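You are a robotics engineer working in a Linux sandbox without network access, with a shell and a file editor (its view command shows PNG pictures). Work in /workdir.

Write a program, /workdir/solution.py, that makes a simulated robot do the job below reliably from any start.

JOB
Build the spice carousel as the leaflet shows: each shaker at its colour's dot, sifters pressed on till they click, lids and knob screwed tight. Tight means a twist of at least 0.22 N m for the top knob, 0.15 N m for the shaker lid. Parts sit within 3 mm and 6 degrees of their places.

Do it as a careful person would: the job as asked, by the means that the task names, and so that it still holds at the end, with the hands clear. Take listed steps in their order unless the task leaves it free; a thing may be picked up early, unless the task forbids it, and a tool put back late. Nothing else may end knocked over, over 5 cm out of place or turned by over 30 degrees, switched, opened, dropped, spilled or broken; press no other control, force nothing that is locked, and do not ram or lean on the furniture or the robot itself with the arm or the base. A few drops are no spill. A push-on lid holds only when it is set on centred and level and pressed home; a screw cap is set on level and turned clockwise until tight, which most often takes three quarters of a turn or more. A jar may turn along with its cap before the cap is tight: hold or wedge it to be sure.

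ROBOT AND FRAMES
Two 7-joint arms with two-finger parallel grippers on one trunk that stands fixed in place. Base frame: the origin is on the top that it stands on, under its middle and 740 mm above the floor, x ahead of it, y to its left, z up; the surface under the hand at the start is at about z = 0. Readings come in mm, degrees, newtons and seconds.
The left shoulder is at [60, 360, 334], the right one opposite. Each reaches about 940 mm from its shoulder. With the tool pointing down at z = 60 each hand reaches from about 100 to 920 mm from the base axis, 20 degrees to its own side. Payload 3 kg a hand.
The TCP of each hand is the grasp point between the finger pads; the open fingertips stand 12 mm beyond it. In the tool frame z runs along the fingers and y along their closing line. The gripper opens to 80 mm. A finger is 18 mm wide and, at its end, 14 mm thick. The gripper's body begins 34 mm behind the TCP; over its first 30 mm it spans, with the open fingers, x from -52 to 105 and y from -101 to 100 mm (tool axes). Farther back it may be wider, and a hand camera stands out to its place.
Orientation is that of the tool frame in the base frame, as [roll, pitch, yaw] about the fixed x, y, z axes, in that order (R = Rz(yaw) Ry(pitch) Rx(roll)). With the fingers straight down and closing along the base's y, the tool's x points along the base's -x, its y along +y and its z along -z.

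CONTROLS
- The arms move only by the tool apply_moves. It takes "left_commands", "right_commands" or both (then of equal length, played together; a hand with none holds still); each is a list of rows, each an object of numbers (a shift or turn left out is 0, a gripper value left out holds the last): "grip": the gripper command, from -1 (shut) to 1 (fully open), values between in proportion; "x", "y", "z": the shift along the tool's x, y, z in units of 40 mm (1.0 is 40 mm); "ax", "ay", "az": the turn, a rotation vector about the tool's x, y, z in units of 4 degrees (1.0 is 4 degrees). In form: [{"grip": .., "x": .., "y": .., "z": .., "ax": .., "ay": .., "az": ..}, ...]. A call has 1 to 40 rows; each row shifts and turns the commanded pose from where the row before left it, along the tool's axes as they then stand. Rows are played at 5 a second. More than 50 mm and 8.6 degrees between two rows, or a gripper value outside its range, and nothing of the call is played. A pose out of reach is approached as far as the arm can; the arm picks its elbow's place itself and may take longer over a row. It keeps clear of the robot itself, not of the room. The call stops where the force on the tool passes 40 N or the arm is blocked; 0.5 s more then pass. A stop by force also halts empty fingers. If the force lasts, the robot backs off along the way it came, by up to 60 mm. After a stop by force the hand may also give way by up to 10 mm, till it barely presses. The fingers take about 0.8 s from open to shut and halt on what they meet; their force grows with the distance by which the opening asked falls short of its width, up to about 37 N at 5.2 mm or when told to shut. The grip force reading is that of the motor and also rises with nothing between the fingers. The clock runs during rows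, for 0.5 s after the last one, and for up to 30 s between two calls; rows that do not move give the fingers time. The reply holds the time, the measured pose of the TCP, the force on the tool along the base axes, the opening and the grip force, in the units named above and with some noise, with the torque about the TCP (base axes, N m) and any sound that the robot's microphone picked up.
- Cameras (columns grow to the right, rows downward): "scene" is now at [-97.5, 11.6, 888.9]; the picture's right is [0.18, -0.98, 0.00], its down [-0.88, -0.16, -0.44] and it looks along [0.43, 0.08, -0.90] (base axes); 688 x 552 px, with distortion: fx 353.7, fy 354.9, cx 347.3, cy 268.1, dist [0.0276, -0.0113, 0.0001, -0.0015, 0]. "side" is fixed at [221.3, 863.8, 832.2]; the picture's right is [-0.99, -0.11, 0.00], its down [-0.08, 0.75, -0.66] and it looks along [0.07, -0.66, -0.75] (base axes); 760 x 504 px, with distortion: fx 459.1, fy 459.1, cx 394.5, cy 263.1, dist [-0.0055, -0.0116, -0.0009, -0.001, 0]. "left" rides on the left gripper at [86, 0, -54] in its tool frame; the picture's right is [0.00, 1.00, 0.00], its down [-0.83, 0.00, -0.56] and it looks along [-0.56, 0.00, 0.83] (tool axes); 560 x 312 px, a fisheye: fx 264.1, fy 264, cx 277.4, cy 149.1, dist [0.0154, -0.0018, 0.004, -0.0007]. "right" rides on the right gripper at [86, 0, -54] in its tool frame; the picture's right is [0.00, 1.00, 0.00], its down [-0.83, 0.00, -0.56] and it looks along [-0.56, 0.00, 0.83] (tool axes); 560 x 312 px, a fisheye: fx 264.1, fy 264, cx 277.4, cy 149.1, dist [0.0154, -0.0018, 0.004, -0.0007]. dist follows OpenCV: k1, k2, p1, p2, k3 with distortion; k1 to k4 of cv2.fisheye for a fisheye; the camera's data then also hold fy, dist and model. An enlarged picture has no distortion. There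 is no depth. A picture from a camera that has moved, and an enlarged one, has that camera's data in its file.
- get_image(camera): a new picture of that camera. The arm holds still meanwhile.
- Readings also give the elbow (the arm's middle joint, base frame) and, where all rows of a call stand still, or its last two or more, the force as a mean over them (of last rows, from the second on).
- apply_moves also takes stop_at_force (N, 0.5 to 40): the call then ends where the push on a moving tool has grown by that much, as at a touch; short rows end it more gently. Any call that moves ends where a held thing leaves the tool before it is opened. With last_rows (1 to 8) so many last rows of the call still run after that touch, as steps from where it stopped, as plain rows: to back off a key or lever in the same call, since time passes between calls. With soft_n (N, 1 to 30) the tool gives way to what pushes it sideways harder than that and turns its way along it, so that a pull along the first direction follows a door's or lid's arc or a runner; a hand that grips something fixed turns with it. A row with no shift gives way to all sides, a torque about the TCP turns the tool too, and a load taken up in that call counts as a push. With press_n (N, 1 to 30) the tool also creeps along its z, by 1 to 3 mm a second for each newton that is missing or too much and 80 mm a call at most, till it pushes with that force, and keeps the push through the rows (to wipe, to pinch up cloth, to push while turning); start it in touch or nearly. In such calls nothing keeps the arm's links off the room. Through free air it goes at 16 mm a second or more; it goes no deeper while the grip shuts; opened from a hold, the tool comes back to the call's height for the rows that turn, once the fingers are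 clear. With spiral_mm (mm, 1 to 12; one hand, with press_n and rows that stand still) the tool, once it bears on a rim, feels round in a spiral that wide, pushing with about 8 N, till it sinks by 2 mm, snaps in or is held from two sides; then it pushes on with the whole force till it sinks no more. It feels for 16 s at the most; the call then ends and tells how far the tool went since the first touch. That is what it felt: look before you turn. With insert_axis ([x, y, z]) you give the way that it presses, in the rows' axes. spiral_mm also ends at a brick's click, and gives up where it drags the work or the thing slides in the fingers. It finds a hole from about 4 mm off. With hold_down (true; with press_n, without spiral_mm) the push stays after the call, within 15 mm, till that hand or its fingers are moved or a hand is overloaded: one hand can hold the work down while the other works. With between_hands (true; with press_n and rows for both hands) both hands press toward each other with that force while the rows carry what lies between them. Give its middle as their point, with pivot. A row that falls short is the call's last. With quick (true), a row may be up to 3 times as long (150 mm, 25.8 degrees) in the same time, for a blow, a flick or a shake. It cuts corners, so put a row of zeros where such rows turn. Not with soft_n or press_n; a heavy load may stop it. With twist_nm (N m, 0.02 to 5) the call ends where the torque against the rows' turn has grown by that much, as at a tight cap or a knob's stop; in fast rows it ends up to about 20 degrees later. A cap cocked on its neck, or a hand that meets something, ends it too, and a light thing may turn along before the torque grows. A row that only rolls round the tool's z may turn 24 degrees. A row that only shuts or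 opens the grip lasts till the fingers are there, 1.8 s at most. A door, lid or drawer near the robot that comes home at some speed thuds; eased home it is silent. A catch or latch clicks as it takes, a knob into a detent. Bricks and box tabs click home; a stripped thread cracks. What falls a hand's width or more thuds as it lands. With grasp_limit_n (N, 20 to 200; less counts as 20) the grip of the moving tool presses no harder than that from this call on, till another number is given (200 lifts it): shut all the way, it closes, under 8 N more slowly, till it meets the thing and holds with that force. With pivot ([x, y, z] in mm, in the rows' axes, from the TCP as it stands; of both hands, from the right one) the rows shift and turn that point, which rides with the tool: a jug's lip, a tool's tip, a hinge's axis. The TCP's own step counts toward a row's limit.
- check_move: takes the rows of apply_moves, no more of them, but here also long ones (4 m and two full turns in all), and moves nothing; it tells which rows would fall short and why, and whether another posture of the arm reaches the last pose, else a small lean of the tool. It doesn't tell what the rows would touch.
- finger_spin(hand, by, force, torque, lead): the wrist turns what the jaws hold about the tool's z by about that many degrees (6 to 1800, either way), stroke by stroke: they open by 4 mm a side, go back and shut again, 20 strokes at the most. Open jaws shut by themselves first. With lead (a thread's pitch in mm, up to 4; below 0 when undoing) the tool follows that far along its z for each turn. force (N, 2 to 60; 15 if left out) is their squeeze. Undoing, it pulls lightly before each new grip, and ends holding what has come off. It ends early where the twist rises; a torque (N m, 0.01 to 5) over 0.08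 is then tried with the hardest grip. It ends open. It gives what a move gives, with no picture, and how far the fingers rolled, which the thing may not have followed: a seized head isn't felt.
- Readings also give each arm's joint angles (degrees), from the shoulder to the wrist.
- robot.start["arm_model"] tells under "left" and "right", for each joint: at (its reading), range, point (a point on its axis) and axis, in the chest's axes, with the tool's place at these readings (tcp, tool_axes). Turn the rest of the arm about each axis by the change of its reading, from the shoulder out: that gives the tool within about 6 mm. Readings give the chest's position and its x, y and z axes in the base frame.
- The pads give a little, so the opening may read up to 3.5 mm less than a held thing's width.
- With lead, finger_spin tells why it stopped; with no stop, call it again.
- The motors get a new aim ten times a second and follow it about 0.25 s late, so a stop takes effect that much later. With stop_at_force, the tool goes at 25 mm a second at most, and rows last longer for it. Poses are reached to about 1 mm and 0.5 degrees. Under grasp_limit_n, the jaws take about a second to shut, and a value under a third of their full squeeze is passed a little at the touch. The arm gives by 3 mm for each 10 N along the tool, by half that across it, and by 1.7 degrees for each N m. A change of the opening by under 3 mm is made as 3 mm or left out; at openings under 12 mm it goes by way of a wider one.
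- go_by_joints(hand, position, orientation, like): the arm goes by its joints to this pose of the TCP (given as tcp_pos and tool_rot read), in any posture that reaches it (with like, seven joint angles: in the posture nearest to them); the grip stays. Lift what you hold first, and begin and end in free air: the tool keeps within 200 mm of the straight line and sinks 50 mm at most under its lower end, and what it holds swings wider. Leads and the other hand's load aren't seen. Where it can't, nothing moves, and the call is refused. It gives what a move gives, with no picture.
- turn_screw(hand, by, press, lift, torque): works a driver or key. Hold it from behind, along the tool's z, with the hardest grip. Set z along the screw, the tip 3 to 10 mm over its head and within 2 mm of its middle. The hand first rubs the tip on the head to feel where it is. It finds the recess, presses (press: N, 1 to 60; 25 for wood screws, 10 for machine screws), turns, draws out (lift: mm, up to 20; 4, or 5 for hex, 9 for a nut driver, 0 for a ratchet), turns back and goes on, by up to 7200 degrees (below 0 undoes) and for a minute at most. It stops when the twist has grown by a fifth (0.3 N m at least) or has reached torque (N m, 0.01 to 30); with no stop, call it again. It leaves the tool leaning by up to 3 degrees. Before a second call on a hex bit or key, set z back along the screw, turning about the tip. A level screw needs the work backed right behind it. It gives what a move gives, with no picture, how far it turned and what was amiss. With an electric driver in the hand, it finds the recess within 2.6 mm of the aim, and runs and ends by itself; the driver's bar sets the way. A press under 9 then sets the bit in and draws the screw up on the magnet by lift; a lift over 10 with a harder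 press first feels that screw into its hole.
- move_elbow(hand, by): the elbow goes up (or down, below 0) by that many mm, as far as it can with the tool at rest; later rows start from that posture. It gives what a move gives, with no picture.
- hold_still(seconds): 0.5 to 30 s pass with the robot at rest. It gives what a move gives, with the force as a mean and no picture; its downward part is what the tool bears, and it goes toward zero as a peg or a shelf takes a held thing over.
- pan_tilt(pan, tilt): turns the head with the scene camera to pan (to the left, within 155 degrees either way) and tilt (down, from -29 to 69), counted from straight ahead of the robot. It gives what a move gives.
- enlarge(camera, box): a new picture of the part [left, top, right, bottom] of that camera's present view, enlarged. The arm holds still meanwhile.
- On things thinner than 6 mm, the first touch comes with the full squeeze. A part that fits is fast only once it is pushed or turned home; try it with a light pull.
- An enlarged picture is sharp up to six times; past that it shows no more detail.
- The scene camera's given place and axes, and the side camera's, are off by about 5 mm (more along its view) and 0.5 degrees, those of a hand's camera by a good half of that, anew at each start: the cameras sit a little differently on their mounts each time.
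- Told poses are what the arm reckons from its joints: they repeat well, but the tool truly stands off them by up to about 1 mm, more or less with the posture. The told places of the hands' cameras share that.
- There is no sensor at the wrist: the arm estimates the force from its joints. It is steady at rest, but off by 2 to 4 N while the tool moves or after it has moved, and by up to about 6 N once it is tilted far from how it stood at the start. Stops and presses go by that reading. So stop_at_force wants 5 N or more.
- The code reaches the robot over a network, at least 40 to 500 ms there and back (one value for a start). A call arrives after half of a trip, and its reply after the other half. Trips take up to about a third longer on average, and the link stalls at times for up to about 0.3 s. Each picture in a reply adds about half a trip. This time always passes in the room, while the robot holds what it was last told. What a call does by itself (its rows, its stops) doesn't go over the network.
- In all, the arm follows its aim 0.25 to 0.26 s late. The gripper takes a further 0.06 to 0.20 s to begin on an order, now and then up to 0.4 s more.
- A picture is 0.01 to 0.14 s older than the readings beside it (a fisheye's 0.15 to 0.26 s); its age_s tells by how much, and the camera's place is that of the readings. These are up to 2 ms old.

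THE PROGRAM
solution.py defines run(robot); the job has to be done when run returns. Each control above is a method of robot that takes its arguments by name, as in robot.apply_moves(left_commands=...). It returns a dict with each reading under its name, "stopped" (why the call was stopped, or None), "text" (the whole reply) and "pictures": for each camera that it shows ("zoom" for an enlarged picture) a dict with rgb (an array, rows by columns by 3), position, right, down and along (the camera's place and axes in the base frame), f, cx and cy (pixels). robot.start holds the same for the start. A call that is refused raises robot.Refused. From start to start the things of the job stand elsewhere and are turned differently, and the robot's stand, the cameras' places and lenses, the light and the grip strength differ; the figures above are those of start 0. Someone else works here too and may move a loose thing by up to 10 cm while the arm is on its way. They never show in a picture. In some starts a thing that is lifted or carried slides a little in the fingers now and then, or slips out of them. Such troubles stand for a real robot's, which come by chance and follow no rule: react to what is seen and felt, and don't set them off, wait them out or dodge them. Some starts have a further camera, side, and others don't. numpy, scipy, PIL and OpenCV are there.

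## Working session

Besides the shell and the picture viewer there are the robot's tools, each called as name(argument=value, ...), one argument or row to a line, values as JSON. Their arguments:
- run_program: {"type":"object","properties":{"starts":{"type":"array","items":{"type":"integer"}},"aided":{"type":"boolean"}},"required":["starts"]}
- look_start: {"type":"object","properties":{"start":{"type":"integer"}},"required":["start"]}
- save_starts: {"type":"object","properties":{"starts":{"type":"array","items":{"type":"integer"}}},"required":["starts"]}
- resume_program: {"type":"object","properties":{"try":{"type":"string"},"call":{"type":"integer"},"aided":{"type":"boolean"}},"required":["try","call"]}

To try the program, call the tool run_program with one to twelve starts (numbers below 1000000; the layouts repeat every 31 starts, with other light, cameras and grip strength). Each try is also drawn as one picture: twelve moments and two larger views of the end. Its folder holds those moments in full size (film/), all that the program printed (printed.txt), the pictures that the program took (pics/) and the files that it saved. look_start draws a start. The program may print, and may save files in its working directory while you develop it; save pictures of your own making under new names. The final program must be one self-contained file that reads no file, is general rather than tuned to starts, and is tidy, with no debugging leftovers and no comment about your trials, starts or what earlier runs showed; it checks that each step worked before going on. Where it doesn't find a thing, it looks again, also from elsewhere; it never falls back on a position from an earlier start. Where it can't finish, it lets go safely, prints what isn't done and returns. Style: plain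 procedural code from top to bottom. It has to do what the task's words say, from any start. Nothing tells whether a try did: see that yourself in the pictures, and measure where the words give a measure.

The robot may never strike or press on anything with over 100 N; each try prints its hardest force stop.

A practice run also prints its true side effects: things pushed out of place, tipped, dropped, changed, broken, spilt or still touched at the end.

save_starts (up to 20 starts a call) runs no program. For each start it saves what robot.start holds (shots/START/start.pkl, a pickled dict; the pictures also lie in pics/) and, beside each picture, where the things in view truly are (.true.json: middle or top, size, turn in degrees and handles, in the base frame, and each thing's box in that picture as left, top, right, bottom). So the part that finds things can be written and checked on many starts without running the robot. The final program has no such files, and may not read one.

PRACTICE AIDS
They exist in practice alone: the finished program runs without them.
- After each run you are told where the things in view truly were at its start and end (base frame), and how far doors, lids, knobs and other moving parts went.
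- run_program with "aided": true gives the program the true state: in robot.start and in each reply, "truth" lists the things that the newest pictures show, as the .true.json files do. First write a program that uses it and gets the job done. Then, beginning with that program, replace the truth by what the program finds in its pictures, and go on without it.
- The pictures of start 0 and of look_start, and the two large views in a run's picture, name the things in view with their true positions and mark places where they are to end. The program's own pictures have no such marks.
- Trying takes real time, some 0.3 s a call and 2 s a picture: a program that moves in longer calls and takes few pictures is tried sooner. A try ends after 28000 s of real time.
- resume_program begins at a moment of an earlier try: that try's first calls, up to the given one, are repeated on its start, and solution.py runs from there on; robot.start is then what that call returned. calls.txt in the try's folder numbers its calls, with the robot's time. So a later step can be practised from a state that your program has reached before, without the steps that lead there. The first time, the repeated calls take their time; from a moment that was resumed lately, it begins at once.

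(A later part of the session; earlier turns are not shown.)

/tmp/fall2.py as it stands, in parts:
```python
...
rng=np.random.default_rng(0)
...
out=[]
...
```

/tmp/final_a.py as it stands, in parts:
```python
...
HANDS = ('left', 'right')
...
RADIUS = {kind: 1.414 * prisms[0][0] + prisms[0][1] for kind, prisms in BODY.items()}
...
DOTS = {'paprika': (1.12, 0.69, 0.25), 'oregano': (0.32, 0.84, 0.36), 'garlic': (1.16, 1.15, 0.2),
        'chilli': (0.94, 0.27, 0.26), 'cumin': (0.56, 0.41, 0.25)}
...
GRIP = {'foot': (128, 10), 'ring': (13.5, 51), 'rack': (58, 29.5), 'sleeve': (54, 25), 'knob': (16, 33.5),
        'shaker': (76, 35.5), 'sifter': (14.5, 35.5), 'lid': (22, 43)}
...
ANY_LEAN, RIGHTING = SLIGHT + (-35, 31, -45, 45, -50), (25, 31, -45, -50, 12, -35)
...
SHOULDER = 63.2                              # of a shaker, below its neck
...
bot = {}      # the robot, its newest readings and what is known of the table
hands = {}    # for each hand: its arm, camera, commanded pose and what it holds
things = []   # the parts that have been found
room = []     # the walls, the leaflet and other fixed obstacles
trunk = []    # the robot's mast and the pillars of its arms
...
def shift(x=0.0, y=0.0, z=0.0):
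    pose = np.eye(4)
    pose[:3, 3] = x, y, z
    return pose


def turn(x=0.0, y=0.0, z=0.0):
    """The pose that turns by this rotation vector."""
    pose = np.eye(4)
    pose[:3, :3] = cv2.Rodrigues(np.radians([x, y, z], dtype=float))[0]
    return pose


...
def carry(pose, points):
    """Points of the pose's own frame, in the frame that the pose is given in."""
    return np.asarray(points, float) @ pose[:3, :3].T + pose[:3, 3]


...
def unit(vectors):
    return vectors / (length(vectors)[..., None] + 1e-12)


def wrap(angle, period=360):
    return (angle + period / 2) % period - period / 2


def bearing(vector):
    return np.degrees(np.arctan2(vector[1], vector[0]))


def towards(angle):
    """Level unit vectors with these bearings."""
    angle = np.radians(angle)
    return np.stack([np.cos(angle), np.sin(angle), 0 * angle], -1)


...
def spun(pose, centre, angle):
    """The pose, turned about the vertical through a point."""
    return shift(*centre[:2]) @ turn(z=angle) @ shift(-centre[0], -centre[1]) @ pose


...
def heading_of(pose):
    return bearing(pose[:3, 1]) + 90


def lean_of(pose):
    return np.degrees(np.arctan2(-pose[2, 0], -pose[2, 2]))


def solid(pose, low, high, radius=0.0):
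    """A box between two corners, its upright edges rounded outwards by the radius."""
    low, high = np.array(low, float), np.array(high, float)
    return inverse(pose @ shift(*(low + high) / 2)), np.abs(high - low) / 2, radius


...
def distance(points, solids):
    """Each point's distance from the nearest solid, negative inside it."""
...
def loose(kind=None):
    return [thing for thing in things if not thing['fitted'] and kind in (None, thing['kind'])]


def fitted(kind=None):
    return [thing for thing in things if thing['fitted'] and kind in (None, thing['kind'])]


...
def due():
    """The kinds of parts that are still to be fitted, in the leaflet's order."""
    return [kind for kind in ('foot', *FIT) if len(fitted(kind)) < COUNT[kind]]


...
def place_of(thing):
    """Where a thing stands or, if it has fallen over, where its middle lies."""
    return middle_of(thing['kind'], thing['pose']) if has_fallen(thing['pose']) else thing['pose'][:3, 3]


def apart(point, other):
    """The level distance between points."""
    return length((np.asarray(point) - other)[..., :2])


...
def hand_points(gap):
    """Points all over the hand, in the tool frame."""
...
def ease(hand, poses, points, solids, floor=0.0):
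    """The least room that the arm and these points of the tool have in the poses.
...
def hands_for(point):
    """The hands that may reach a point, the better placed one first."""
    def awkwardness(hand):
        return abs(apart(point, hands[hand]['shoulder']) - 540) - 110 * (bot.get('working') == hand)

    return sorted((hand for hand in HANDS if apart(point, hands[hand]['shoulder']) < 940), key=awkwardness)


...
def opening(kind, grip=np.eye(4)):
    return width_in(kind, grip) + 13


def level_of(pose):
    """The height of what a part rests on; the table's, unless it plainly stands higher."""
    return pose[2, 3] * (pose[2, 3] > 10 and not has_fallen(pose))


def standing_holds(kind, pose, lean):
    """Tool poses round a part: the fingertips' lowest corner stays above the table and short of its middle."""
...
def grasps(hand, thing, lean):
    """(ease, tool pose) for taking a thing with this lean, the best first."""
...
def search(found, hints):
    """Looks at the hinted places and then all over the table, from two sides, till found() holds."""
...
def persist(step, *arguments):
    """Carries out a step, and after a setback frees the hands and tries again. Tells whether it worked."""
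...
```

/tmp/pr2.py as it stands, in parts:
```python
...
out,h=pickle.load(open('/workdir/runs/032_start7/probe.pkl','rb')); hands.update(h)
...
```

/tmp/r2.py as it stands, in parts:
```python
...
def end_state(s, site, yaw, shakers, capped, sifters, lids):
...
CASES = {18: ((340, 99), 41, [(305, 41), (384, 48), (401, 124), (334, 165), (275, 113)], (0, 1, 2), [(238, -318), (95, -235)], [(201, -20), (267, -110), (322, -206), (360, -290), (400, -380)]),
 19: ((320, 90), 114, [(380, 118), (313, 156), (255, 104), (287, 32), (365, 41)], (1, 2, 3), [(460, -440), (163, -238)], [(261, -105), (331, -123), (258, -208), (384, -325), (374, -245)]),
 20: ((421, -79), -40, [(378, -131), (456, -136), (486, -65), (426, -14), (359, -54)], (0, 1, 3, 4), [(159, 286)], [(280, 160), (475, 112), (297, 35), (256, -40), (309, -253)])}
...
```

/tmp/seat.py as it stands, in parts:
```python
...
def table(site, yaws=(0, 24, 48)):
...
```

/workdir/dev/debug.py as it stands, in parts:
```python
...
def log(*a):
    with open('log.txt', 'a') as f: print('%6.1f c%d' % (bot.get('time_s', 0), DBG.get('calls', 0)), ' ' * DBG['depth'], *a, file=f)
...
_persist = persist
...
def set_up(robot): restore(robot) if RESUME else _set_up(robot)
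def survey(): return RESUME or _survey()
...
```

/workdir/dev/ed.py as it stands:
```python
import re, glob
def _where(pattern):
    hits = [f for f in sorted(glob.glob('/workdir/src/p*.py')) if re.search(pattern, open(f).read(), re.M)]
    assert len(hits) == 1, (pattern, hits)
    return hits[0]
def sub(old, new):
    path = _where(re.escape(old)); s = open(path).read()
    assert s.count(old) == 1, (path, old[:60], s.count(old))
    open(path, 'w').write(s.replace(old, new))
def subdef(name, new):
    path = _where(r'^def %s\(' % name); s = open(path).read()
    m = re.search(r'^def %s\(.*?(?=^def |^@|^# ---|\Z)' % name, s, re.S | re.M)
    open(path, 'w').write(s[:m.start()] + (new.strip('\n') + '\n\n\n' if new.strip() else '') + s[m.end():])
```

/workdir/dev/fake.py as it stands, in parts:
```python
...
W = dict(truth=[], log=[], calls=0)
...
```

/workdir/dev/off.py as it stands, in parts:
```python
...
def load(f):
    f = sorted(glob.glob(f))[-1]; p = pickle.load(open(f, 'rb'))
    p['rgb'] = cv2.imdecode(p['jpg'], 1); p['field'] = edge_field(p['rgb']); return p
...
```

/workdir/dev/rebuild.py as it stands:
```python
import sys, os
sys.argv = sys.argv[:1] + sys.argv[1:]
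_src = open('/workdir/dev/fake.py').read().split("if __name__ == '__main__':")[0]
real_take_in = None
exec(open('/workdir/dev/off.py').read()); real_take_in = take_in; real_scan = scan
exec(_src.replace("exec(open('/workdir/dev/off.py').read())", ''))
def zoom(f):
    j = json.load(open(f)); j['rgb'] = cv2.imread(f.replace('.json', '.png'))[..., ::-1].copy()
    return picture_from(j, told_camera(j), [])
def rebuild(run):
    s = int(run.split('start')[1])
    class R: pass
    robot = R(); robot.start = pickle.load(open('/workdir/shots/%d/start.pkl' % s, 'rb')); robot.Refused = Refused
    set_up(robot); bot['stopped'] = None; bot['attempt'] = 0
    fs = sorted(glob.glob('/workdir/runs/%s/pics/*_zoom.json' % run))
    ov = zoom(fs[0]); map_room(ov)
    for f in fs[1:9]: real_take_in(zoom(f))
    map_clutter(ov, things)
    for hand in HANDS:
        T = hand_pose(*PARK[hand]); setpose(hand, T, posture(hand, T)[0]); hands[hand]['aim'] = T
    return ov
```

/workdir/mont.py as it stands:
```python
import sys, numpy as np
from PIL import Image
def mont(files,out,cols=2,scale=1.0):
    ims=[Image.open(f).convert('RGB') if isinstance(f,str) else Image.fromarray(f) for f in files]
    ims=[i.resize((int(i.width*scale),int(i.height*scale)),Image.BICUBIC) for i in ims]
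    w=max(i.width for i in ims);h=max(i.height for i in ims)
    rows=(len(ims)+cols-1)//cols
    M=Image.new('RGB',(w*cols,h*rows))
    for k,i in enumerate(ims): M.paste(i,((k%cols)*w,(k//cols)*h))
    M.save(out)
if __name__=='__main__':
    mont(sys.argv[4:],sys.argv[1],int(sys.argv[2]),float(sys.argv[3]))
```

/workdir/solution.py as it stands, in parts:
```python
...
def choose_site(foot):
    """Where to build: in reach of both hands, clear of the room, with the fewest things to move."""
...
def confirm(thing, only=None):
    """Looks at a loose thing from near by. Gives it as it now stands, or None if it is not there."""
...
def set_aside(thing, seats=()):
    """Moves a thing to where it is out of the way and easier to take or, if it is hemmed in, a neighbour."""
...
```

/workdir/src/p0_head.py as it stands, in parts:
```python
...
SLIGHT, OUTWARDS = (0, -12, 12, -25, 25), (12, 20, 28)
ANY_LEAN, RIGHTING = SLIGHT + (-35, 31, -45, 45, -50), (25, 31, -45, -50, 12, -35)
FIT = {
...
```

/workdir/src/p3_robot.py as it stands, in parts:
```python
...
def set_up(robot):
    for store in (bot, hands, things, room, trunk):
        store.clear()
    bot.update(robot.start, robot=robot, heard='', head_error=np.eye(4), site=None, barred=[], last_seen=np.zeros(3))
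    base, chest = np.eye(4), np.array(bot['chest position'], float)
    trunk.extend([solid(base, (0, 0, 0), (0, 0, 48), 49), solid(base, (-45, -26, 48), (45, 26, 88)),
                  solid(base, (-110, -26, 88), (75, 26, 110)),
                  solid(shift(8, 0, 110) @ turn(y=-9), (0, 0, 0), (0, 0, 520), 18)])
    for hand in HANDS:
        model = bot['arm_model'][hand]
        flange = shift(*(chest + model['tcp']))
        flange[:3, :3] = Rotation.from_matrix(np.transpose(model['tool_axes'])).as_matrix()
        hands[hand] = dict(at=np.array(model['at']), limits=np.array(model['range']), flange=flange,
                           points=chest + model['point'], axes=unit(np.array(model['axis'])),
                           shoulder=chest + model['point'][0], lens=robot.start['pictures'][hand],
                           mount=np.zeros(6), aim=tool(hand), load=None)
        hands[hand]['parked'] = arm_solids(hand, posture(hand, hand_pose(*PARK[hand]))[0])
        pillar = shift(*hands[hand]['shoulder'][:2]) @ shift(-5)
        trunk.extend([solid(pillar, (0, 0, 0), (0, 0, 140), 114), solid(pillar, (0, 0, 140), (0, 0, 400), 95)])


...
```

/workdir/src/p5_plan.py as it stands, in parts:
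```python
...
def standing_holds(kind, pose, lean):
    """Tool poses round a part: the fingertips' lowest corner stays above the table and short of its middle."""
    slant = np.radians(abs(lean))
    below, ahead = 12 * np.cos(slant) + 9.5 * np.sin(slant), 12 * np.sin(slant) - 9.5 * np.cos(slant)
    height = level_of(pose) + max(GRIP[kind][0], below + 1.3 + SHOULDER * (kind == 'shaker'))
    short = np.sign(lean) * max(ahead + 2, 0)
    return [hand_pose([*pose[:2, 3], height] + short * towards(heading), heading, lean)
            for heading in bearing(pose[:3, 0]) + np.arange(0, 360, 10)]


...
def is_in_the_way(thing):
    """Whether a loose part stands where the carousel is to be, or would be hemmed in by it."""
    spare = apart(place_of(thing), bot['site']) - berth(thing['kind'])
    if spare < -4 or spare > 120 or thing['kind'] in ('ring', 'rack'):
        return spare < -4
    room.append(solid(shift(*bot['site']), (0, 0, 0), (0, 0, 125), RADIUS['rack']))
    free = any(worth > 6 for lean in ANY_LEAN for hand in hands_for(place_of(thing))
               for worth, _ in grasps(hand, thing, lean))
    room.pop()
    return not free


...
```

```bash
cd /workdir && cat > /tmp/r6.py <<'E'
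exec(open('/workdir/dev/off.py').read())
import re
o1, H = pickle.load(open('/workdir/runs/032_start7/probe.pkl','rb')); o2, H2 = pickle.load(open('/workdir/runs/045_start19/probe.pkl','rb'))
hands.update(H2)
rows = []
for hand, poses, text, gap in [(o[0], o[1], o[2], 50) for o in o1] + [(o[1], o[6], o[7], 80) for o in o2]:
    last = poses[-1][:3,3]; near = min(HANDS, key=lambda h: apart(last, hands[h]['shoulder']))
    if apart(last, hands[near]['shoulder']) > 150: continue
    m = re.search(r'fall short: row ([\d, ]+) \(row \d+: ([^;]*);', text)
    if not m or 'body' not in m.group(2): continue
    bad = [int(x) for x in m.group(1).split(',')]; first = len(poses)
    while first in bad: first -= 1
    if first == 0 or bad[0] != first + 1: continue
    pts = hand_points(gap); pts = pts[pts[:, 2] < -33]
    res = []
    for p in (poses[first-1], poses[first]):
        P = carry(p, pts); r = apart(P, hands[near]['shoulder']); res.append((r.min(), P[r.argmin(), 2], pts[r.argmin()]))
    w = poses[first][:3,3]-hands[near]['shoulder']
    rows.append((round(res[1][0], 1), round(res[0][0], 1), round(res[1][1]), res[1][2].round().tolist(), hand == near, round(lean_of(p)), round(wrap(heading_of(p)-bearing(w))), round(abs(bearing(w))), round(p[2, 3])))
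rows.sort(reverse=True)
print('fail r, ok r, z, point, own, lean, rel heading, angle, tcp z', len(rows))
for r in rows[:42]: print(r)
print('...')
for lo, hi in ((0, 60), (60, 100), (100, 140), (140, 180), (180, 240), (240, 320), (320, 500)):
    a = np.array([r[:2] for r in rows if lo <= r[2] < hi]); print(lo, hi, len(a), len(a) and np.percentile(a[:, 0], [10, 50, 90]), len(a) and np.percentile(a[:, 1], [10, 50, 90]))
E
python3 /tmp/r6.py | sed 's/np.float64//g'
```

```text
fail r, ok r, z, point, own, lean, rel heading, angle, tcp z 279
((220.8), (227.6), 422, [46.0, 46.0, -200.0], False, 25, -139, 75, 260)
((197.0), (203.8), 276, [-30.0, 101.0, -105.0], True, -12, -40, 0, 180)
((192.7), (199.4), 177, [46.0, -92.0, -200.0], False, 25, 164, 47, 15)
((182.0), (188.6), 285, [-30.0, 101.0, -105.0], True, 0, -40, 8, 180)
((178.2), (185.2), 239, [104.0, 17.0, -82.0], True, 12, -163, 2, 180)
((163.0), (169.2), 231, [-30.0, 101.0, -46.0], True, 12, -31, 12, 180)
((161.3), (168.2), 262, [104.0, 17.0, -82.0], True, 0, -156, 11, 180)
((161.2), (168.1), 422, [-46.0, -92.0, -200.0], True, -25, 24, 10, 260)
((159.1), (166.1), 223, [-12.0, -101.0, -46.0], True, -12, 85, 2, 180)
((158.0), (164.5), 292, [-46.0, -92.0, -105.0], True, 12, 36, 1, 180)
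((155.8), (162.8), 262, [104.0, -17.0, -82.0], True, 0, 168, 8, 180)
((155.0), (161.8), 342, [-46.0, -92.0, -200.0], True, -25, 49, 8, 180)
((153.2), (160.2), 263, [18.0, 101.0, -81.0], True, -12, -90, 17, 180)
((152.7), (159.6), 276, [30.0, -101.0, -105.0], True, 12, 104, 5, 180)
((145.6), (152.5), 243, [30.0, 101.0, -58.0], True, -12, -94, 13, 180)
((145.2), (152.1), 177, [-46.0, -92.0, -200.0], False, -25, 42, 76, 15)
((142.6), (149.5), 225, [-18.0, -101.0, -58.0], True, -25, 80, 9, 180)
((142.2), (149.1), 161, [-30.0, 101.0, -46.0], True, 12, -65, 2, 110)
((133.5), (140.3), 272, [46.0, -67.0, -200.0], True, 25, 165, 41, 110)
((132.7), (139.2), 164, [30.0, -101.0, -46.0], True, -25, 123, 1, 110)
((132.2), (139.2), 70, [-52.0, 17.0, -45.0], True, 12, -23, 4, 15)
((125.2), (131.8), 460, [46.0, -92.0, -200.0], True, 0, 140, 7, 260)
((123.7), (130.4), 272, [46.0, 46.0, -200.0], True, 25, -144, 0, 110)
((123.6), (130.1), 342, [104.0, 17.0, -82.0], True, 0, -147, 22, 260)
((122.4), (124.4), 82, [-52.0, 17.0, -45.0], True, 31, -20, 80, 16)
((122.4), (124.4), 82, [-52.0, 17.0, -45.0], True, 31, -20, 40, 16)
((122.4), (124.4), 82, [-52.0, 17.0, -45.0], True, 31, -20, 0, 16)
((122.4), (124.4), 82, [-52.0, -17.0, -45.0], True, 31, 20, 80, 16)
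((122.4), (124.4), 82, [-52.0, -17.0, -45.0], True, 31, 20, 40, 16)
((122.4), (124.4), 82, [-52.0, -17.0, -45.0], True, 31, 20, 0, 16)
((121.8), (128.5), 272, [46.0, -92.0, -200.0], True, 25, 156, 44, 110)
((119.6), (126.4), 353, [-6.0, 101.0, -105.0], True, -25, -77, 9, 260)
((117.9), (124.0), 164, [-30.0, -101.0, -46.0], True, 25, 50, 17, 110)
((115.5), (122.3), 201, [104.0, -17.0, -52.0], True, -25, 149, 6, 110)
((114.8), (121.6), 310, [-30.0, 101.0, -58.0], True, -12, -79, 31, 260)
((114.2), (119.9), 311, [-30.0, 88.0, -46.0], True, 12, -35, 11, 260)
((113.6), (120.6), 356, [30.0, 101.0, -105.0], True, 12, -114, 27, 260)
((113.1), (120.1), 119, [104.0, -17.0, -82.0], True, 12, 171, 8, 60)
((112.7), (119.5), 342, [104.0, -17.0, -82.0], True, 0, 157, 12, 260)
((111.2), (118.2), 315, [-52.0, 17.0, -45.0], True, 12, -22, 5, 260)
((108.4), (110.4), 82, [-52.0, 17.0, -45.0], False, 31, -20, 100, 16)
((106.4), (108.4), 82, [-52.0, -17.0, -45.0], False, 31, 20, 100, 16)
...
0 60 1 [92.9 92.9 92.9] [99.8 99.8 99.8]
60 100 95 [ 92.84 100.1  103.16] [ 99.04 102.6  109.66]
100 140 88 [ 88.28  94.1  101.2 ] [ 93.44  96.8  105.2 ]
140 180 37 [ 60.1   91.1  123.82] [ 66.7   98.   130.08]
180 240 25 [ 65.96  88.2  152.5 ] [ 71.78  95.2  159.46]
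240 320 21 [ 83.8 121.8 161.3] [ 90.7 128.5 168.2]
320 500 12 [ 89.82 116.6  160.58] [ 96.76 123.5  167.47]
```

```bash
cd /workdir && python3 - <<'E'
exec(open('/workdir/dev/ed.py').read())
sub("""        pillar = shift(*hands[hand]['shoulder'][:2]) @ shift(-5)
        trunk.extend([solid(pillar, (0, 0, 0), (0, 0, 140), 114), solid(pillar, (0, 0, 140), (0, 0, 400), 95)])""",
"""        pillar = shift(*hands[hand]['shoulder'][:2]) @ shift(-1.5)
        trunk.extend([solid(pillar, (0, 0, 0), (0, 0, 100), 103), solid(pillar, (0, 0, 100), (0, 0, 400), 98)])""")
sub('''    """Tool poses round a part: the fingertips' lowest corner stays above the table and short of its middle."""
    slant = np.radians(abs(lean))
    below, ahead = 12 * np.cos(slant) + 9.5 * np.sin(slant), 12 * np.sin(slant) - 9.5 * np.cos(slant)
    height = level_of(pose) + max(GRIP[kind][0], below + 1.3 + SHOULDER * (kind == 'shaker'))
    short = np.sign(lean) * max(ahead + 2, 0)
''', '''    """Tool poses round a part, the fingertips above the table. A hand that leans far stops short of its middle."""
    slant = np.radians(abs(lean))
    below, short = 12 * np.cos(slant) + 9.5 * np.sin(slant), lean / 8.3 * (abs(lean) > 30)
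    height = level_of(pose) + max(GRIP[kind][0], below + 1.3 + SHOULDER * (kind == 'shaker'))
''')
sub("SLIGHT + (-35, 31, -45, 45, -50)", "SLIGHT + (-35, 33, -45, 45, -50)")
E
cat > /tmp/r7.py <<'E'
exec(open('/tmp/r2.py').read().split("if __name__")[0])
end_state(19, *CASES[19]); things[:] = fitted()
def probe(kind, p):
    t = dict(kind=kind, pose=shift(*p), fitted=False, blur=300, seen=0); things.append(t)
    r = {h[0]: {l: round(float(max(w for w, _ in g)), 1) for l in ANY_LEAN if (g := grasps(h, t, l))} for h in hands_for(place_of(t))}
    things.pop(); return r
for ang in (-20, 0, 20, 40, 60, 80, 100, 120):
    p = hands['right']['shoulder'] * [1, 1, 0] + 123 * towards(ang)
    print('R', ang, p[:2].round(), probe('sifter', p[:2]))
for ang in (-20, 0, 40, 80, 120):
    p = hands['left']['shoulder'] * [1, 1, 0] + 123 * towards(-ang)
    print('L', ang, p[:2].round(), probe('sifter', p[:2]))
for ang in (-100, -80, -50, -20, 0, 30, 60, 90):
    p = 88 * towards(ang); print('M', ang, p[:2].round(), probe('sifter', p[:2]))
E
python3 /tmp/r7.py
```

```text
R -20 [ 176. -402.] {'l': {}, 'r': {-50: 2.7}}
R 0 [ 183. -360.] {'l': {33: 2.3, -50: 2.2}, 'r': {-50: 2.7}}
R 20 [ 176. -318.] {'l': {33: 2.5, -50: 2.4}, 'r': {-50: 2.7}}
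R 40 [ 154. -281.] {'l': {33: 2.6, -50: 2.3}, 'r': {-50: 2.7}}
R 60 [ 122. -254.] {'l': {33: 2.6, -50: 2.1}, 'r': {-50: 2.6}}
R 80 [  81. -239.] {'l': {33: 2.4, -50: 2.0}, 'r': {-50: 2.5}}
R 100 [  39. -239.] {'l': {}, 'r': {}}
R 120 [  -1. -254.] {'l': {}, 'r': {-50: 2.4}}
L -20 [176. 402.] {'r': {}, 'l': {-50: 2.7}}
L 0 [183. 360.] {'r': {33: 2.5, -50: 2.2}, 'l': {-50: 2.7}}
L 40 [154. 281.] {'r': {33: 1.6}, 'l': {}}
L 80 [ 81. 239.] {'r': {33: 2.4, -50: 2.0}, 'l': {-50: 2.5}}
L 120 [ -1. 253.] {'r': {}, 'l': {-50: 2.4}}
M -100 [-15. -87.] {'l': {}, 'r': {-45: -0.1, -50: 2.9}}
M -80 [ 15. -87.] {'l': {-50: 2.1}, 'r': {}}
M -50 [ 57. -67.] {'l': {-25: 0.5, 25: 2.8, -35: 3.0, 33: 3.1, -45: 4.0, -50: 4.5}, 'r': {-35: 2.6, 33: 2.6, -45: 3.8, -50: 3.9}}
M -20 [ 83. -30.] {'l': {33: 2.0, -45: 1.8, -50: 2.5}, 'r': {33: 2.2, -45: 1.5, -50: 2.3}}
M 0 [88.  0.] {'r': {33: 1.5, -45: 1.5, -50: 2.0}, 'l': {33: 1.5, -45: 1.5, -50: 2.2}}
M 30 [76. 44.] {'r': {-25: 0.7, 25: 0.6, -35: 2.3, 33: 2.2, -45: 2.0, -50: 1.6}, 'l': {-25: 0.8, 25: 0.7, -35: 2.4, 33: 0.2, -45: 2.1, -50: 1.8}}
M 60 [44. 76.] {'r': {-35: 3.4, 33: 2.3, -45: 4.0, -50: 3.1}, 'l': {-45: 2.4}}
M 90 [ 0. 88.] {'r': {-50: 2.1}, 'l': {}}
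```

```bash
cd /workdir && cat > /tmp/r8.py <<'E'
exec(open('/tmp/r2.py').read().split("if __name__")[0])
end_state(19, *CASES[19]); things[:] = []
def probe(kind, p):
    t = dict(kind=kind, pose=shift(*p), fitted=False, blur=300, seen=0); res = {}
    for h in HANDS:
        for l in (33, -50):
            best = (-99,)
            for pose in standing_holds(kind, t['pose'], l):
                pts = hand_points(opening(kind)); e = ease(h, [pose], pts, room, -50)
                if e > best[0]: best = (e, pose)
            if len(best) > 1:
                pose = best[1]; out = pose @ shift(z=-70)
                res[h[0], l] = [round(float(ease(h, [q], pts, room, -50)), 1) for q in (pose, pose @ shift(z=-30), out, shift(z=50) @ out, shift(z=60) @ pose, shift(z=110) @ pose)] + [round(heading_of(pose))]
    return res
for r in (123, 140):
  for ang in (88, 95, 100, 105, 112):
    p = hands['right']['shoulder'] * [1, 1, 0] + r * towards(ang)
    print('R', ang, p[:2].round(), probe('sifter', p[:2]))
E
python3 /tmp/r8.py
```

```text
R 88 [  64. -237.] {('l', 33): [-2.5, 2.9, 3.8, 4.0, -2.4, 1.7, 60], ('l', -50): [0.5, 4.3, 4.3, 5.0, 0.5, -13.8, 250], ('r', 33): [-13.5, -16.0, -13.1, -17.8, -34.8, -55.0, 50], ('r', -50): [2.4, 3.1, 3.4, 6.6, 2.4, 2.4, 260]}
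R 95 [  49. -238.] {('l', 33): [-6.9, -4.0, 2.4, 2.5, -10.1, -6.3, 60], ('l', -50): [-1.0, 3.6, 3.5, 4.6, -1.0, -17.3, 250], ('r', 33): [-13.4, -18.0, -15.4, -24.0, -39.1, -56.8, 50], ('r', -50): [0.4, 2.7, 3.5, 4.8, 0.9, 1.0, 260]}
R 100 [  39. -239.] {('l', 33): [-14.4, -11.4, -5.2, -4.2, -17.8, -14.3, 60], ('l', -50): [-2.8, 3.6, 3.7, 4.1, -2.7, -17.8, 250], ('r', 33): [-13.5, -17.1, -13.7, -20.7, -36.9, -56.1, 140], ('r', -50): [1.2, -17.7, -37.7, -43.2, -0.6, -1.4, -70]}
R 105 [  28. -241.] {('l', 33): [-18.7, -3.1, 2.4, -45.5, -1.1, -53.9, 80], ('l', -50): [-6.0, 2.8, 3.6, 3.2, -6.0, -19.3, 250], ('r', 33): [-13.4, -18.2, -15.4, -24.3, -39.4, -56.8, 60], ('r', -50): [2.4, -10.8, -28.2, -34.3, 2.4, 2.0, -70]}
R 112 [  14. -246.] {('l', 33): [-15.5, -10.8, -10.2, 3.0, -5.6, -1.0, 80], ('l', -50): [-10.0, -3.7, 2.5, 0.1, -10.0, -17.0, 250], ('r', 33): [-13.5, -16.7, -13.1, -19.3, -36.0, -55.5, 150], ('r', -50): [2.4, 1.0, -14.1, -20.4, 2.4, 2.4, -70]}
R 88 [  65. -220.] {('l', 33): [3.0, 4.5, 6.3, 6.4, 3.0, 2.8, 50], ('l', -50): [3.9, 6.0, 2.7, 6.1, 3.9, -9.0, 240], ('r', 33): [-7.6, -5.6, 0.1, -1.1, -16.6, -25.1, 90], ('r', -50): [3.9, 6.0, 2.7, 6.6, 3.9, 4.0, 240]}
R 95 [  48. -221.] {('l', 33): [0.2, 2.8, 4.5, 4.6, 1.5, -1.4, 50], ('l', -50): [3.3, 5.5, 2.8, 5.7, 3.3, -9.3, 240], ('r', 33): [-7.6, -5.6, -7.3, -3.2, -16.7, -25.5, 100], ('r', -50): [3.3, 5.5, 2.8, 6.0, 3.3, 3.9, 240]}
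R 100 [  36. -222.] {('l', 33): [-8.7, -2.6, 3.4, 3.4, -7.7, -3.5, 50], ('l', -50): [3.0, 4.3, 2.9, 5.1, 3.0, -10.0, 240], ('r', 33): [-7.6, -5.6, -10.7, -7.7, -16.6, -25.3, 100], ('r', -50): [3.0, 4.4, 3.0, 5.1, 3.0, 2.6, 240]}
R 105 [  24. -225.] {('l', 33): [-17.6, -11.1, 1.8, 1.7, -16.6, -12.3, 50], ('l', -50): [2.7, 3.3, 3.3, 4.7, 2.7, -11.6, 240], ('r', 33): [-7.6, -5.6, -3.1, -4.3, -16.7, -25.8, 110], ('r', -50): [2.9, 2.7, 2.8, 6.4, 3.2, 3.8, -40]}
R 112 [   8. -230.] {('l', 33): [-25.4, -25.2, -22.1, -6.8, -12.3, 2.5, 80], ('l', -50): [-4.2, 2.3, 3.5, 3.2, -6.4, -9.4, 240], ('r', 33): [-7.6, -5.6, 0.1, -1.1, -16.6, -25.6, 110], ('r', -50): [3.6, 3.3, 3.2, 7.2, 3.7, 3.9, -40]}
```

```bash
cd /workdir && python3 - <<'E'
exec(open('/workdir/dev/ed.py').read())
sub("if spare < -4 or spare > 120 or thing['kind'] in ('ring', 'rack'):", "if spare < -4 or spare > 220 or thing['kind'] in ('ring', 'rack'):")
sub("""    free = any(worth > 6 for lean in ANY_LEAN for hand in hands_for(place_of(thing))
               for worth, _ in grasps(hand, thing, lean))""", """    free = any(worth > (6 if spare < 120 else 2) for lean in ANY_LEAN for hand in hands_for(place_of(thing))
               for worth, _ in grasps(hand, thing, lean))""")
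E
cat > dev/fake2.py <<'E'
#!/usr/bin/env python3
"""fake2.py START:SEED ...: planner test on layouts 18-21, turned and shifted, with parts pushed to the robot's edge"""
exec(open('/workdir/dev/rebuild.py').read())
FIX = {18: [('rack', 320, 469), ('shaker', 474, -318), ('shaker', 374, -36), ('shaker', 341, -388), ('shaker', 408, -109), ('shaker', 394, -214), ('foot', 260, 113), ('ring', 12, 98), ('sleeve', 448, 218), ('knob', 333, 261), ('sifter', 143, -80), ('sifter', 26, -112), ('sifter', 156, -154), ('sifter', 236, -317), ('sifter', 91, -233), ('lid', 282, -15), ('lid', 267, -110), ('lid', 322, -206), ('lid', 358, -290), ('lid', 430, 330)],
 19: [('rack', 353, 441), ('foot', 320, 90), ('ring', 198, 116), ('sleeve', 496, 60), ('shaker', 541, -212), ('shaker', 414, -50), ('shaker', 473, -320), ('shaker', 459, -122), ('shaker', 452, -217), ('knob', 480, 153), ('sifter', 214, -36), ('sifter', 95, -11), ('sifter', 61, -135), ('sifter', 163, -238), ('sifter', 183, -362), ('lid', 314, -49), ('lid', 331, -123), ('lid', 258, -208), ('lid', 384, -325), ('lid', 374, -245)],
 20: [('rack', 452, 616), ('foot', 298, 278), ('ring', 203, 422), ('sleeve', 400, 339), ('shaker', 480, -138), ('shaker', 448, 233), ('shaker', 451, -218), ('shaker', 380, 110), ('shaker', 468, 36), ('knob', 469, 407), ('sifter', 159, 286), ('sifter', 72, 129), ('sifter', 254, -130), ('sifter', 172, -86), ('sifter', 150, 40), ('lid', 280, 160), ('lid', 475, 112), ('lid', 297, 35), ('lid', 262, -41), ('lid', 311, -253)]}
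def trial2(s, seed):
    rebuild('043_start%d' % s); rng = np.random.default_rng(seed); names = iter(DOTS); placed = []
    M = shift(*rng.normal(0, [40, 60]) * bool(seed)) @ spun(np.eye(4), (300, 0), rng.normal(0, 10) * bool(seed)); tb = bot['table']
    forced = os.environ.get('B')
    order = sorted(FIX[s], key=lambda f: (f[0] != forced, -RADIUS[f[0]]))
    for n, (kind, x, y) in enumerate(order):
        R_ = RADIUS[kind]
        for k in range(2000):
            p = carry(M, [x, y, 0]) + np.r_[rng.normal(0, 25 + k / 5, 2), 0] * bool(seed)
            if forced and n == 0:
                h = rng.choice(HANDS); p = hands[h]['shoulder'] * [1, 1, 0] + 20 * towards(rng.uniform(-25, 88) * (1 if h == 'right' else -1))
            for c, r in [(hands[h]['shoulder'] * [1, 1, 0], 105) for h in HANDS] + [(np.zeros(3), 72)]:
                if apart(p, c) < r + R_: p = c + (r + R_) * unit(p - c)
            if not seed or (10 < p[0] < tb['back'] - R_ - 30 and tb['right'] + R_ + 30 < p[1] < tb['left'] - R_ - 30 and distance(p + [0, 0, 20], room) > R_ + 12
                    and distance(p + [0, 0, 120], room[2:3]) > R_ and all(apart(p, place_of(o)) > R_ + RADIUS[o['kind']] + 25 for o in placed)): break
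        placed.append(dict(kind=kind, pose=shift(*p) @ turn(z=rng.uniform(0, 360)), fitted=False, blur=300, seen=0, name=next(names) if kind == 'shaker' else None))
    near = [(t['kind'], place_of(t)[:2].round().astype(int).tolist()) for t in placed if min(apart(place_of(t), hands[h]['shoulder']) for h in HANDS) < 120 + RADIUS[t['kind']]]
    W.update(truth=placed, log=[], moves=[], strokes=[], calls=0); things[:] = placed
    t0 = time.time(); out = io.StringIO()
    with contextlib.redirect_stdout(out):
        while due() and persist(advance): pass
        persist(withdraw)
    msgs = [l.split(': ', 1)[1] for l in out.getvalue().splitlines()]
    print(s, seed, 'DUE %s %s' % (due()[0], [place_of(x)[:2].round() for x in loose(due()[0])]) if due() else 'ok', '%.0fs' % (time.time() - t0), 'site', bot['site'] is not None and bot['site'][:2].round(), 'near', near, 'moves', len(W['moves']), {m: msgs.count(m) for m in msgs}, W['log'][:3], flush=True)
    if os.environ.get('V'): print(W['moves'])
if __name__ == '__main__':
    for a in sys.argv[1:]:
        trial2(*map(int, a.split(':')))
E
export OMP_NUM_THREADS=1 OPENBLAS_NUM_THREADS=1; (V=1 python3 dev/fake2.py 18:0 20:0 > /tmp/f1 2>&1 &  V=1 python3 dev/fake2.py 19:0 19:1 > /tmp/f2 2>&1; wait); cat /tmp/f1 /tmp/f2 | cut -c1-700
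```

```text
18 0 ok 122s site [340. 100.] near [('sifter', [91, -233])] moves 10 {'no clear way for the left hand': 1} []
['shaker[374 -36]>[ 600 -260]', 'lid[282 -15]>[220 -40]', 'foot[260 113]>[340 100]', 'ring[12 98]>[200  40]', 'DOWN lean -50 J [ 73.  42.   0. 109.  -5.  78.  -3.]', 'sifter[  26 -112]>[ 480 -280]', 'sifter[  26 -112]>[ 180 -140]', 'DOWN lean -50 J [73. 54.  0. 86. 10. 90.  8.]', 'sifter[  91 -233]>[360 -80]', 'DOWN lean -50 J [ 27.  28.   0. 141.  78.  51.  14.]']
20 0 ok 112s site [420. -80.] near [('sifter', [159, 286])] moves 10 {} []
['shaker[ 480 -138]>[ 600 -120]', 'shaker[ 451 -218]>[ 480 -280]', 'shaker[468  36]>[220 100]', 'foot[298 278]>[420 -80]', 'ring[203 422]>[620 680]', 'DOWN lean -50 J [-41.  67.   0.  63.  35.  89.  36.]', 'sifter[ 72 129]>[ 200 -140]', 'DOWN lean -45 J [ 69.  23.   0. 150. -28.  51.  -5.]', 'sifter[159 286]>[420 200]', 'DOWN lean -50 J [ 18.  22.   0. 156. 158.  48.   1.]']
19 0 ok 99s site [320.  90.] near [('sifter', [183, -362])] moves 6 {} []
['lid[314 -49]>[ 480 -440]', 'knob[480 153]>[460 200]', 'sifter[ 95 -11]>[280 -80]', 'DOWN lean -50 J [  68.   22.    0.  155. -110.   49.   -3.]', 'sifter[ 183 -362]>[ 500 -280]', 'DOWN lean -50 J [ 10.  45.   0. 103.   0.  82.   0.]']
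19 1 ok 73s site [380. 160.] near [] moves 5 {} []
['sleeve[497 121]>[480 300]', 'knob[455 201]>[280 -80]', 'foot[315 154]>[380 160]', 'sifter[ 211 -332]>[ 360 -440]', 'DOWN lean -50 J [ -8.  30.   0. 135. -15.  64.  -5.]']
```

```bash
cd /workdir && cat dev/build.py && cat > dev/probe_near.py <<'E'

def run(robot):
    global ANY_LEAN
    set_up(robot); survey()
    bot['site'] = choose_site(loose('foot')[0])
    def nearness(t): return min(apart(place_of(t), hands[h]['shoulder']) for h in HANDS)
    def step():
        t = confirm(min(loose('sifter'), key=nearness)); log('near', nearness(t), place_of(t))
        if nearness(t) < 140: set_aside(t)
    if robot.start['left_tcp_pos'] and min(loose('sifter'), key=nearness)['pose'][0, 3] < 120: ANY_LEAN = (33,)
    _persist(step); _persist(step); _persist(withdraw)
E
python3 dev/build.py dev/debug.py dev/probe_near.py; tail -15 solution.py
```

```text
#!/usr/bin/env python3
"""build.py [extra files...]: concatenates src/p*.py (+ extras) into solution.py"""
import glob, sys
parts = sorted(glob.glob('/workdir/src/p*.py')) + sys.argv[1:]
text = ''.join(open(f).read() for f in parts).rstrip('\n') + '\n'
compile(text, 'solution.py', 'exec')
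open('/workdir/solution.py', 'w').write(text)
print(len(text.splitlines()), 'lines')
2234 lines
    if step is advance:
        STEPS -= 1
        if STEPS < 0: return False
    return _persist2(step, *a)

def run(robot):
    global ANY_LEAN
    set_up(robot); survey()
    bot['site'] = choose_site(loose('foot')[0])
    def nearness(t): return min(apart(place_of(t), hands[h]['shoulder']) for h in HANDS)
    def step():
        t = confirm(min(loose('sifter'), key=nearness)); log('near', nearness(t), place_of(t))
        if nearness(t) < 140: set_aside(t)
    if robot.start['left_tcp_pos'] and min(loose('sifter'), key=nearness)['pose'][0, 3] < 120: ANY_LEAN = (33,)
    _persist(step); _persist(step); _persist(withdraw)
```

run_program(
  starts=[18,19,20],
)

```text
start 18: the program ran to its end; ended at 435 s after 207 calls; force stops 0; side effects: none; picture: runs/046_start18/film.png
truly, at the start (base frame, mm): carousel foot middle [260.0, 113.0, 79.0], turned -124.0 degrees; glide ring middle [12.0, 98.0, 5.0], turned 101.0 degrees; jar rack middle [320.0, 469.0, 31.0], turned 163.0 degrees; handle sleeve middle [448.0, 218.0, 30.0], turned 15.0 degrees; cumin shaker middle [474.0, -318.0, 42.0], turned -86.0 degrees; chilli shaker middle [374.0, -36.0, 42.0], turned -116.0 degrees; garlic shaker middle [341.0, -388.0, 42.0], turned -2.0 degrees; oregano shaker middle [408.0, -109.0, 42.0], turned 161.0 degrees; paprika shaker middle [394.0, -214.0, 42.0], turned -14.0 degrees; top knob middle [333.0, 261.0, 12.0], turned -99.0 degrees; sifter middle [143.0, -80.0, 5.0], turned 91.0 degrees; shaker lid middle [282.0, -15.0, 12.0], turned -88.0 degrees; sifter middle [26.0, -112.0, 5.0], turned 22.0 degrees; shaker lid middle [267.0, -110.0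, 12.0], turned -133.0 degrees; sifter middle [156.0, -154.0, 5.0], turned 86.0 degrees; shaker lid middle [322.0, -206.0, 12.0], turned -90.0 degrees
truly, at the end (base frame, mm): carousel foot middle [260.0, 113.0, 79.0], turned -124.0 degrees; glide ring middle [12.0, 98.0, 5.0], turned 101.0 degrees; jar rack middle [320.0, 469.0, 31.0], turned 163.0 degrees; handle sleeve middle [448.0, 218.0, 30.0], turned 15.0 degrees; cumin shaker middle [474.0, -318.0, 42.0], turned -86.0 degrees; chilli shaker middle [374.0, -36.0, 42.0], turned -116.0 degrees; garlic shaker middle [341.0, -388.0, 42.0], turned -2.0 degrees; oregano shaker middle [408.0, -109.0, 42.0], turned 161.0 degrees; paprika shaker middle [394.0, -214.0, 42.0], turned -14.0 degrees; top knob middle [333.0, 261.0, 12.0], turned -99.0 degrees; sifter middle [143.0, -80.0, 5.0], turned 91.0 degrees; shaker lid middle [282.0, -15.0, 12.0], turned -88.0 degrees; sifter middle [26.0, -112.0, 5.0], turned 22.0 degrees; shaker lid middle [267.0, -110.0, 12.0], turned -133.0 degrees; sifter middle [260.0, -179.0, 5.0], turned 116.0 degrees; shaker lid middle [322.0, -206.0, 12.0], turned -90.0 degrees
207 s: the left arm finds no way
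314 s: the left hand has not got where it should
332 s: no way to take the sifter
337 s: no way to take the sifter
343 s: no way to take the sifter
349 s: no way to take the sifter
355 s: no way to take the sifter
360 s: no way to take the sifter
392 s: the left hand has not got where it should
410 s: no way to take the sifter
416 s: no way to take the sifter
422 s: no way to take the sifter
427 s: no way to take the sifter

start 19: the program ran to its end; ended at 208 s after 120 calls; force stops 0; side effects: none; picture: runs/046_start19/film.png
truly, at the start (base frame, mm): carousel foot middle [320.0, 90.0, 79.0], turned -90.0 degrees; glide ring middle [198.0, 116.0, 5.0], turned 28.0 degrees; jar rack middle [353.0, 441.0, 31.0], turned -132.0 degrees; handle sleeve middle [496.0, 60.0, 30.0], turned 16.0 degrees; cumin shaker middle [541.0, -212.0, 42.0], turned -59.0 degrees; chilli shaker middle [414.0, -50.0, 42.0], turned -113.0 degrees; garlic shaker middle [473.0, -320.0, 42.0], turned -72.0 degrees; oregano shaker middle [459.0, -122.0, 42.0], turned -101.0 degrees; paprika shaker middle [452.0, -217.0, 42.0], turned -93.0 degrees; top knob middle [480.0, 153.0, 12.0], turned -55.0 degrees; sifter middle [214.0, -36.0, 5.0], turned -35.0 degrees; shaker lid middle [314.0, -49.0, 12.0], turned -149.0 degrees; sifter middle [95.0, -11.0, 5.0], turned 121.0 degrees; shaker lid middle [331.0, -123.0, 12.0], turned -118.0 degrees; sifter middle [61.0, -135.0, 5.0], turned -129.0 degrees; shaker lid middle [258.0, -208.0, 12.0], turned -99.0 degrees
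truly, at the end (base frame, mm): carousel foot middle [320.0, 90.0, 79.0], turned -90.0 degrees; glide ring middle [198.0, 116.0, 5.0], turned 28.0 degrees; jar rack middle [353.0, 441.0, 31.0], turned -132.0 degrees; handle sleeve middle [496.0, 60.0, 30.0], turned 16.0 degrees; cumin shaker middle [541.0, -212.0, 42.0], turned -59.0 degrees; chilli shaker middle [414.0, -50.0, 42.0], turned -113.0 degrees; garlic shaker middle [473.0, -320.0, 42.0], turned -72.0 degrees; oregano shaker middle [459.0, -122.0, 42.0], turned -101.0 degrees; paprika shaker middle [452.0, -217.0, 42.0], turned -93.0 degrees; top knob middle [480.0, 153.0, 12.0], turned -55.0 degrees; sifter middle [214.0, -36.0, 5.0], turned -35.0 degrees; shaker lid middle [314.0, -49.0, 12.0], turned -149.0 degrees; sifter middle [95.0, -11.0, 5.0], turned 121.0 degrees; shaker lid middle [331.0, -123.0, 12.0], turned -118.0 degrees; sifter middle [61.0, -135.0, 5.0], turned -129.0 degrees; shaker lid middle [258.0, -208.0, 12.0], turned -99.0 degrees

start 20: the program ran to its end; ended at 369 s after 158 calls; force stops 0; side effects: none; picture: runs/046_start20/film.png
truly, at the start (base frame, mm): carousel foot middle [298.0, 278.0, 79.0], turned -97.0 degrees; glide ring middle [203.0, 422.0, 5.0], turned -98.0 degrees; jar rack middle [452.0, 616.0, 31.0], turned 82.0 degrees; handle sleeve middle [400.0, 339.0, 30.0], turned 97.0 degrees; cumin shaker middle [480.0, -138.0, 42.0], turned 9.0 degrees; chilli shaker middle [448.0, 233.0, 42.0], turned 82.0 degrees; garlic shaker middle [451.0, -218.0, 42.0], turned -77.0 degrees; oregano shaker middle [380.0, 110.0, 42.0], turned -117.0 degrees; paprika shaker middle [468.0, 36.0, 42.0], turned -122.0 degrees; top knob middle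 [469.0, 407.0, 12.0], turned -173.0 degrees; sifter middle [159.0, 286.0, 5.0], turned -15.0 degrees; shaker lid middle [280.0, 160.0, 12.0], turned -55.0 degrees; sifter middle [72.0, 129.0, 5.0], turned -132.0 degrees; shaker lid middle [475.0, 112.0, 12.0], turned 143.0 degrees; sifter middle [254.0, -130.0, 5.0], turned -27.0 degrees; shaker lid middle [297.0, 35.0, 12.0], turned 159.0 degrees
truly, at the end (base frame, mm): carousel foot middle [380.0, -59.0, 79.0], turned -97.0 degrees; glide ring middle [203.0, 422.0, 5.0], turned -98.0 degrees; jar rack middle [452.0, 616.0, 31.0], turned 82.0 degrees; handle sleeve middle [400.0, 339.0, 30.0], turned 97.0 degrees; cumin shaker middle [480.0, -138.0, 42.0], turned 9.0 degrees; chilli shaker middle [448.0, 233.0, 42.0], turned 82.0 degrees; garlic shaker middle [451.0, -218.0, 42.0], turned -77.0 degrees; oregano shaker middle [380.0, 110.0, 42.0], turned -117.0 degrees; paprika shaker middle [468.0, 36.0, 42.0], turned -122.0 degrees; top knob middle [469.0, 407.0, 12.0], turned -173.0 degrees; sifter middle [79.0, 231.0, 5.0], turned -14.0 degrees; shaker lid middle [280.0, 160.0, 12.0], turned -55.0 degrees; sifter middle [72.0, 129.0, 5.0], turned -132.0 degrees; shaker lid middle [475.0, 112.0, 12.0], turned 143.0 degrees; sifter middle [254.0, -130.0, 5.0], turned -27.0 degrees; shaker lid middle [297.0, 35.0, 12.0], turned 159.0 degrees
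242 s: the right arm finds no way
340 s: the sifter is no longer where it was
```

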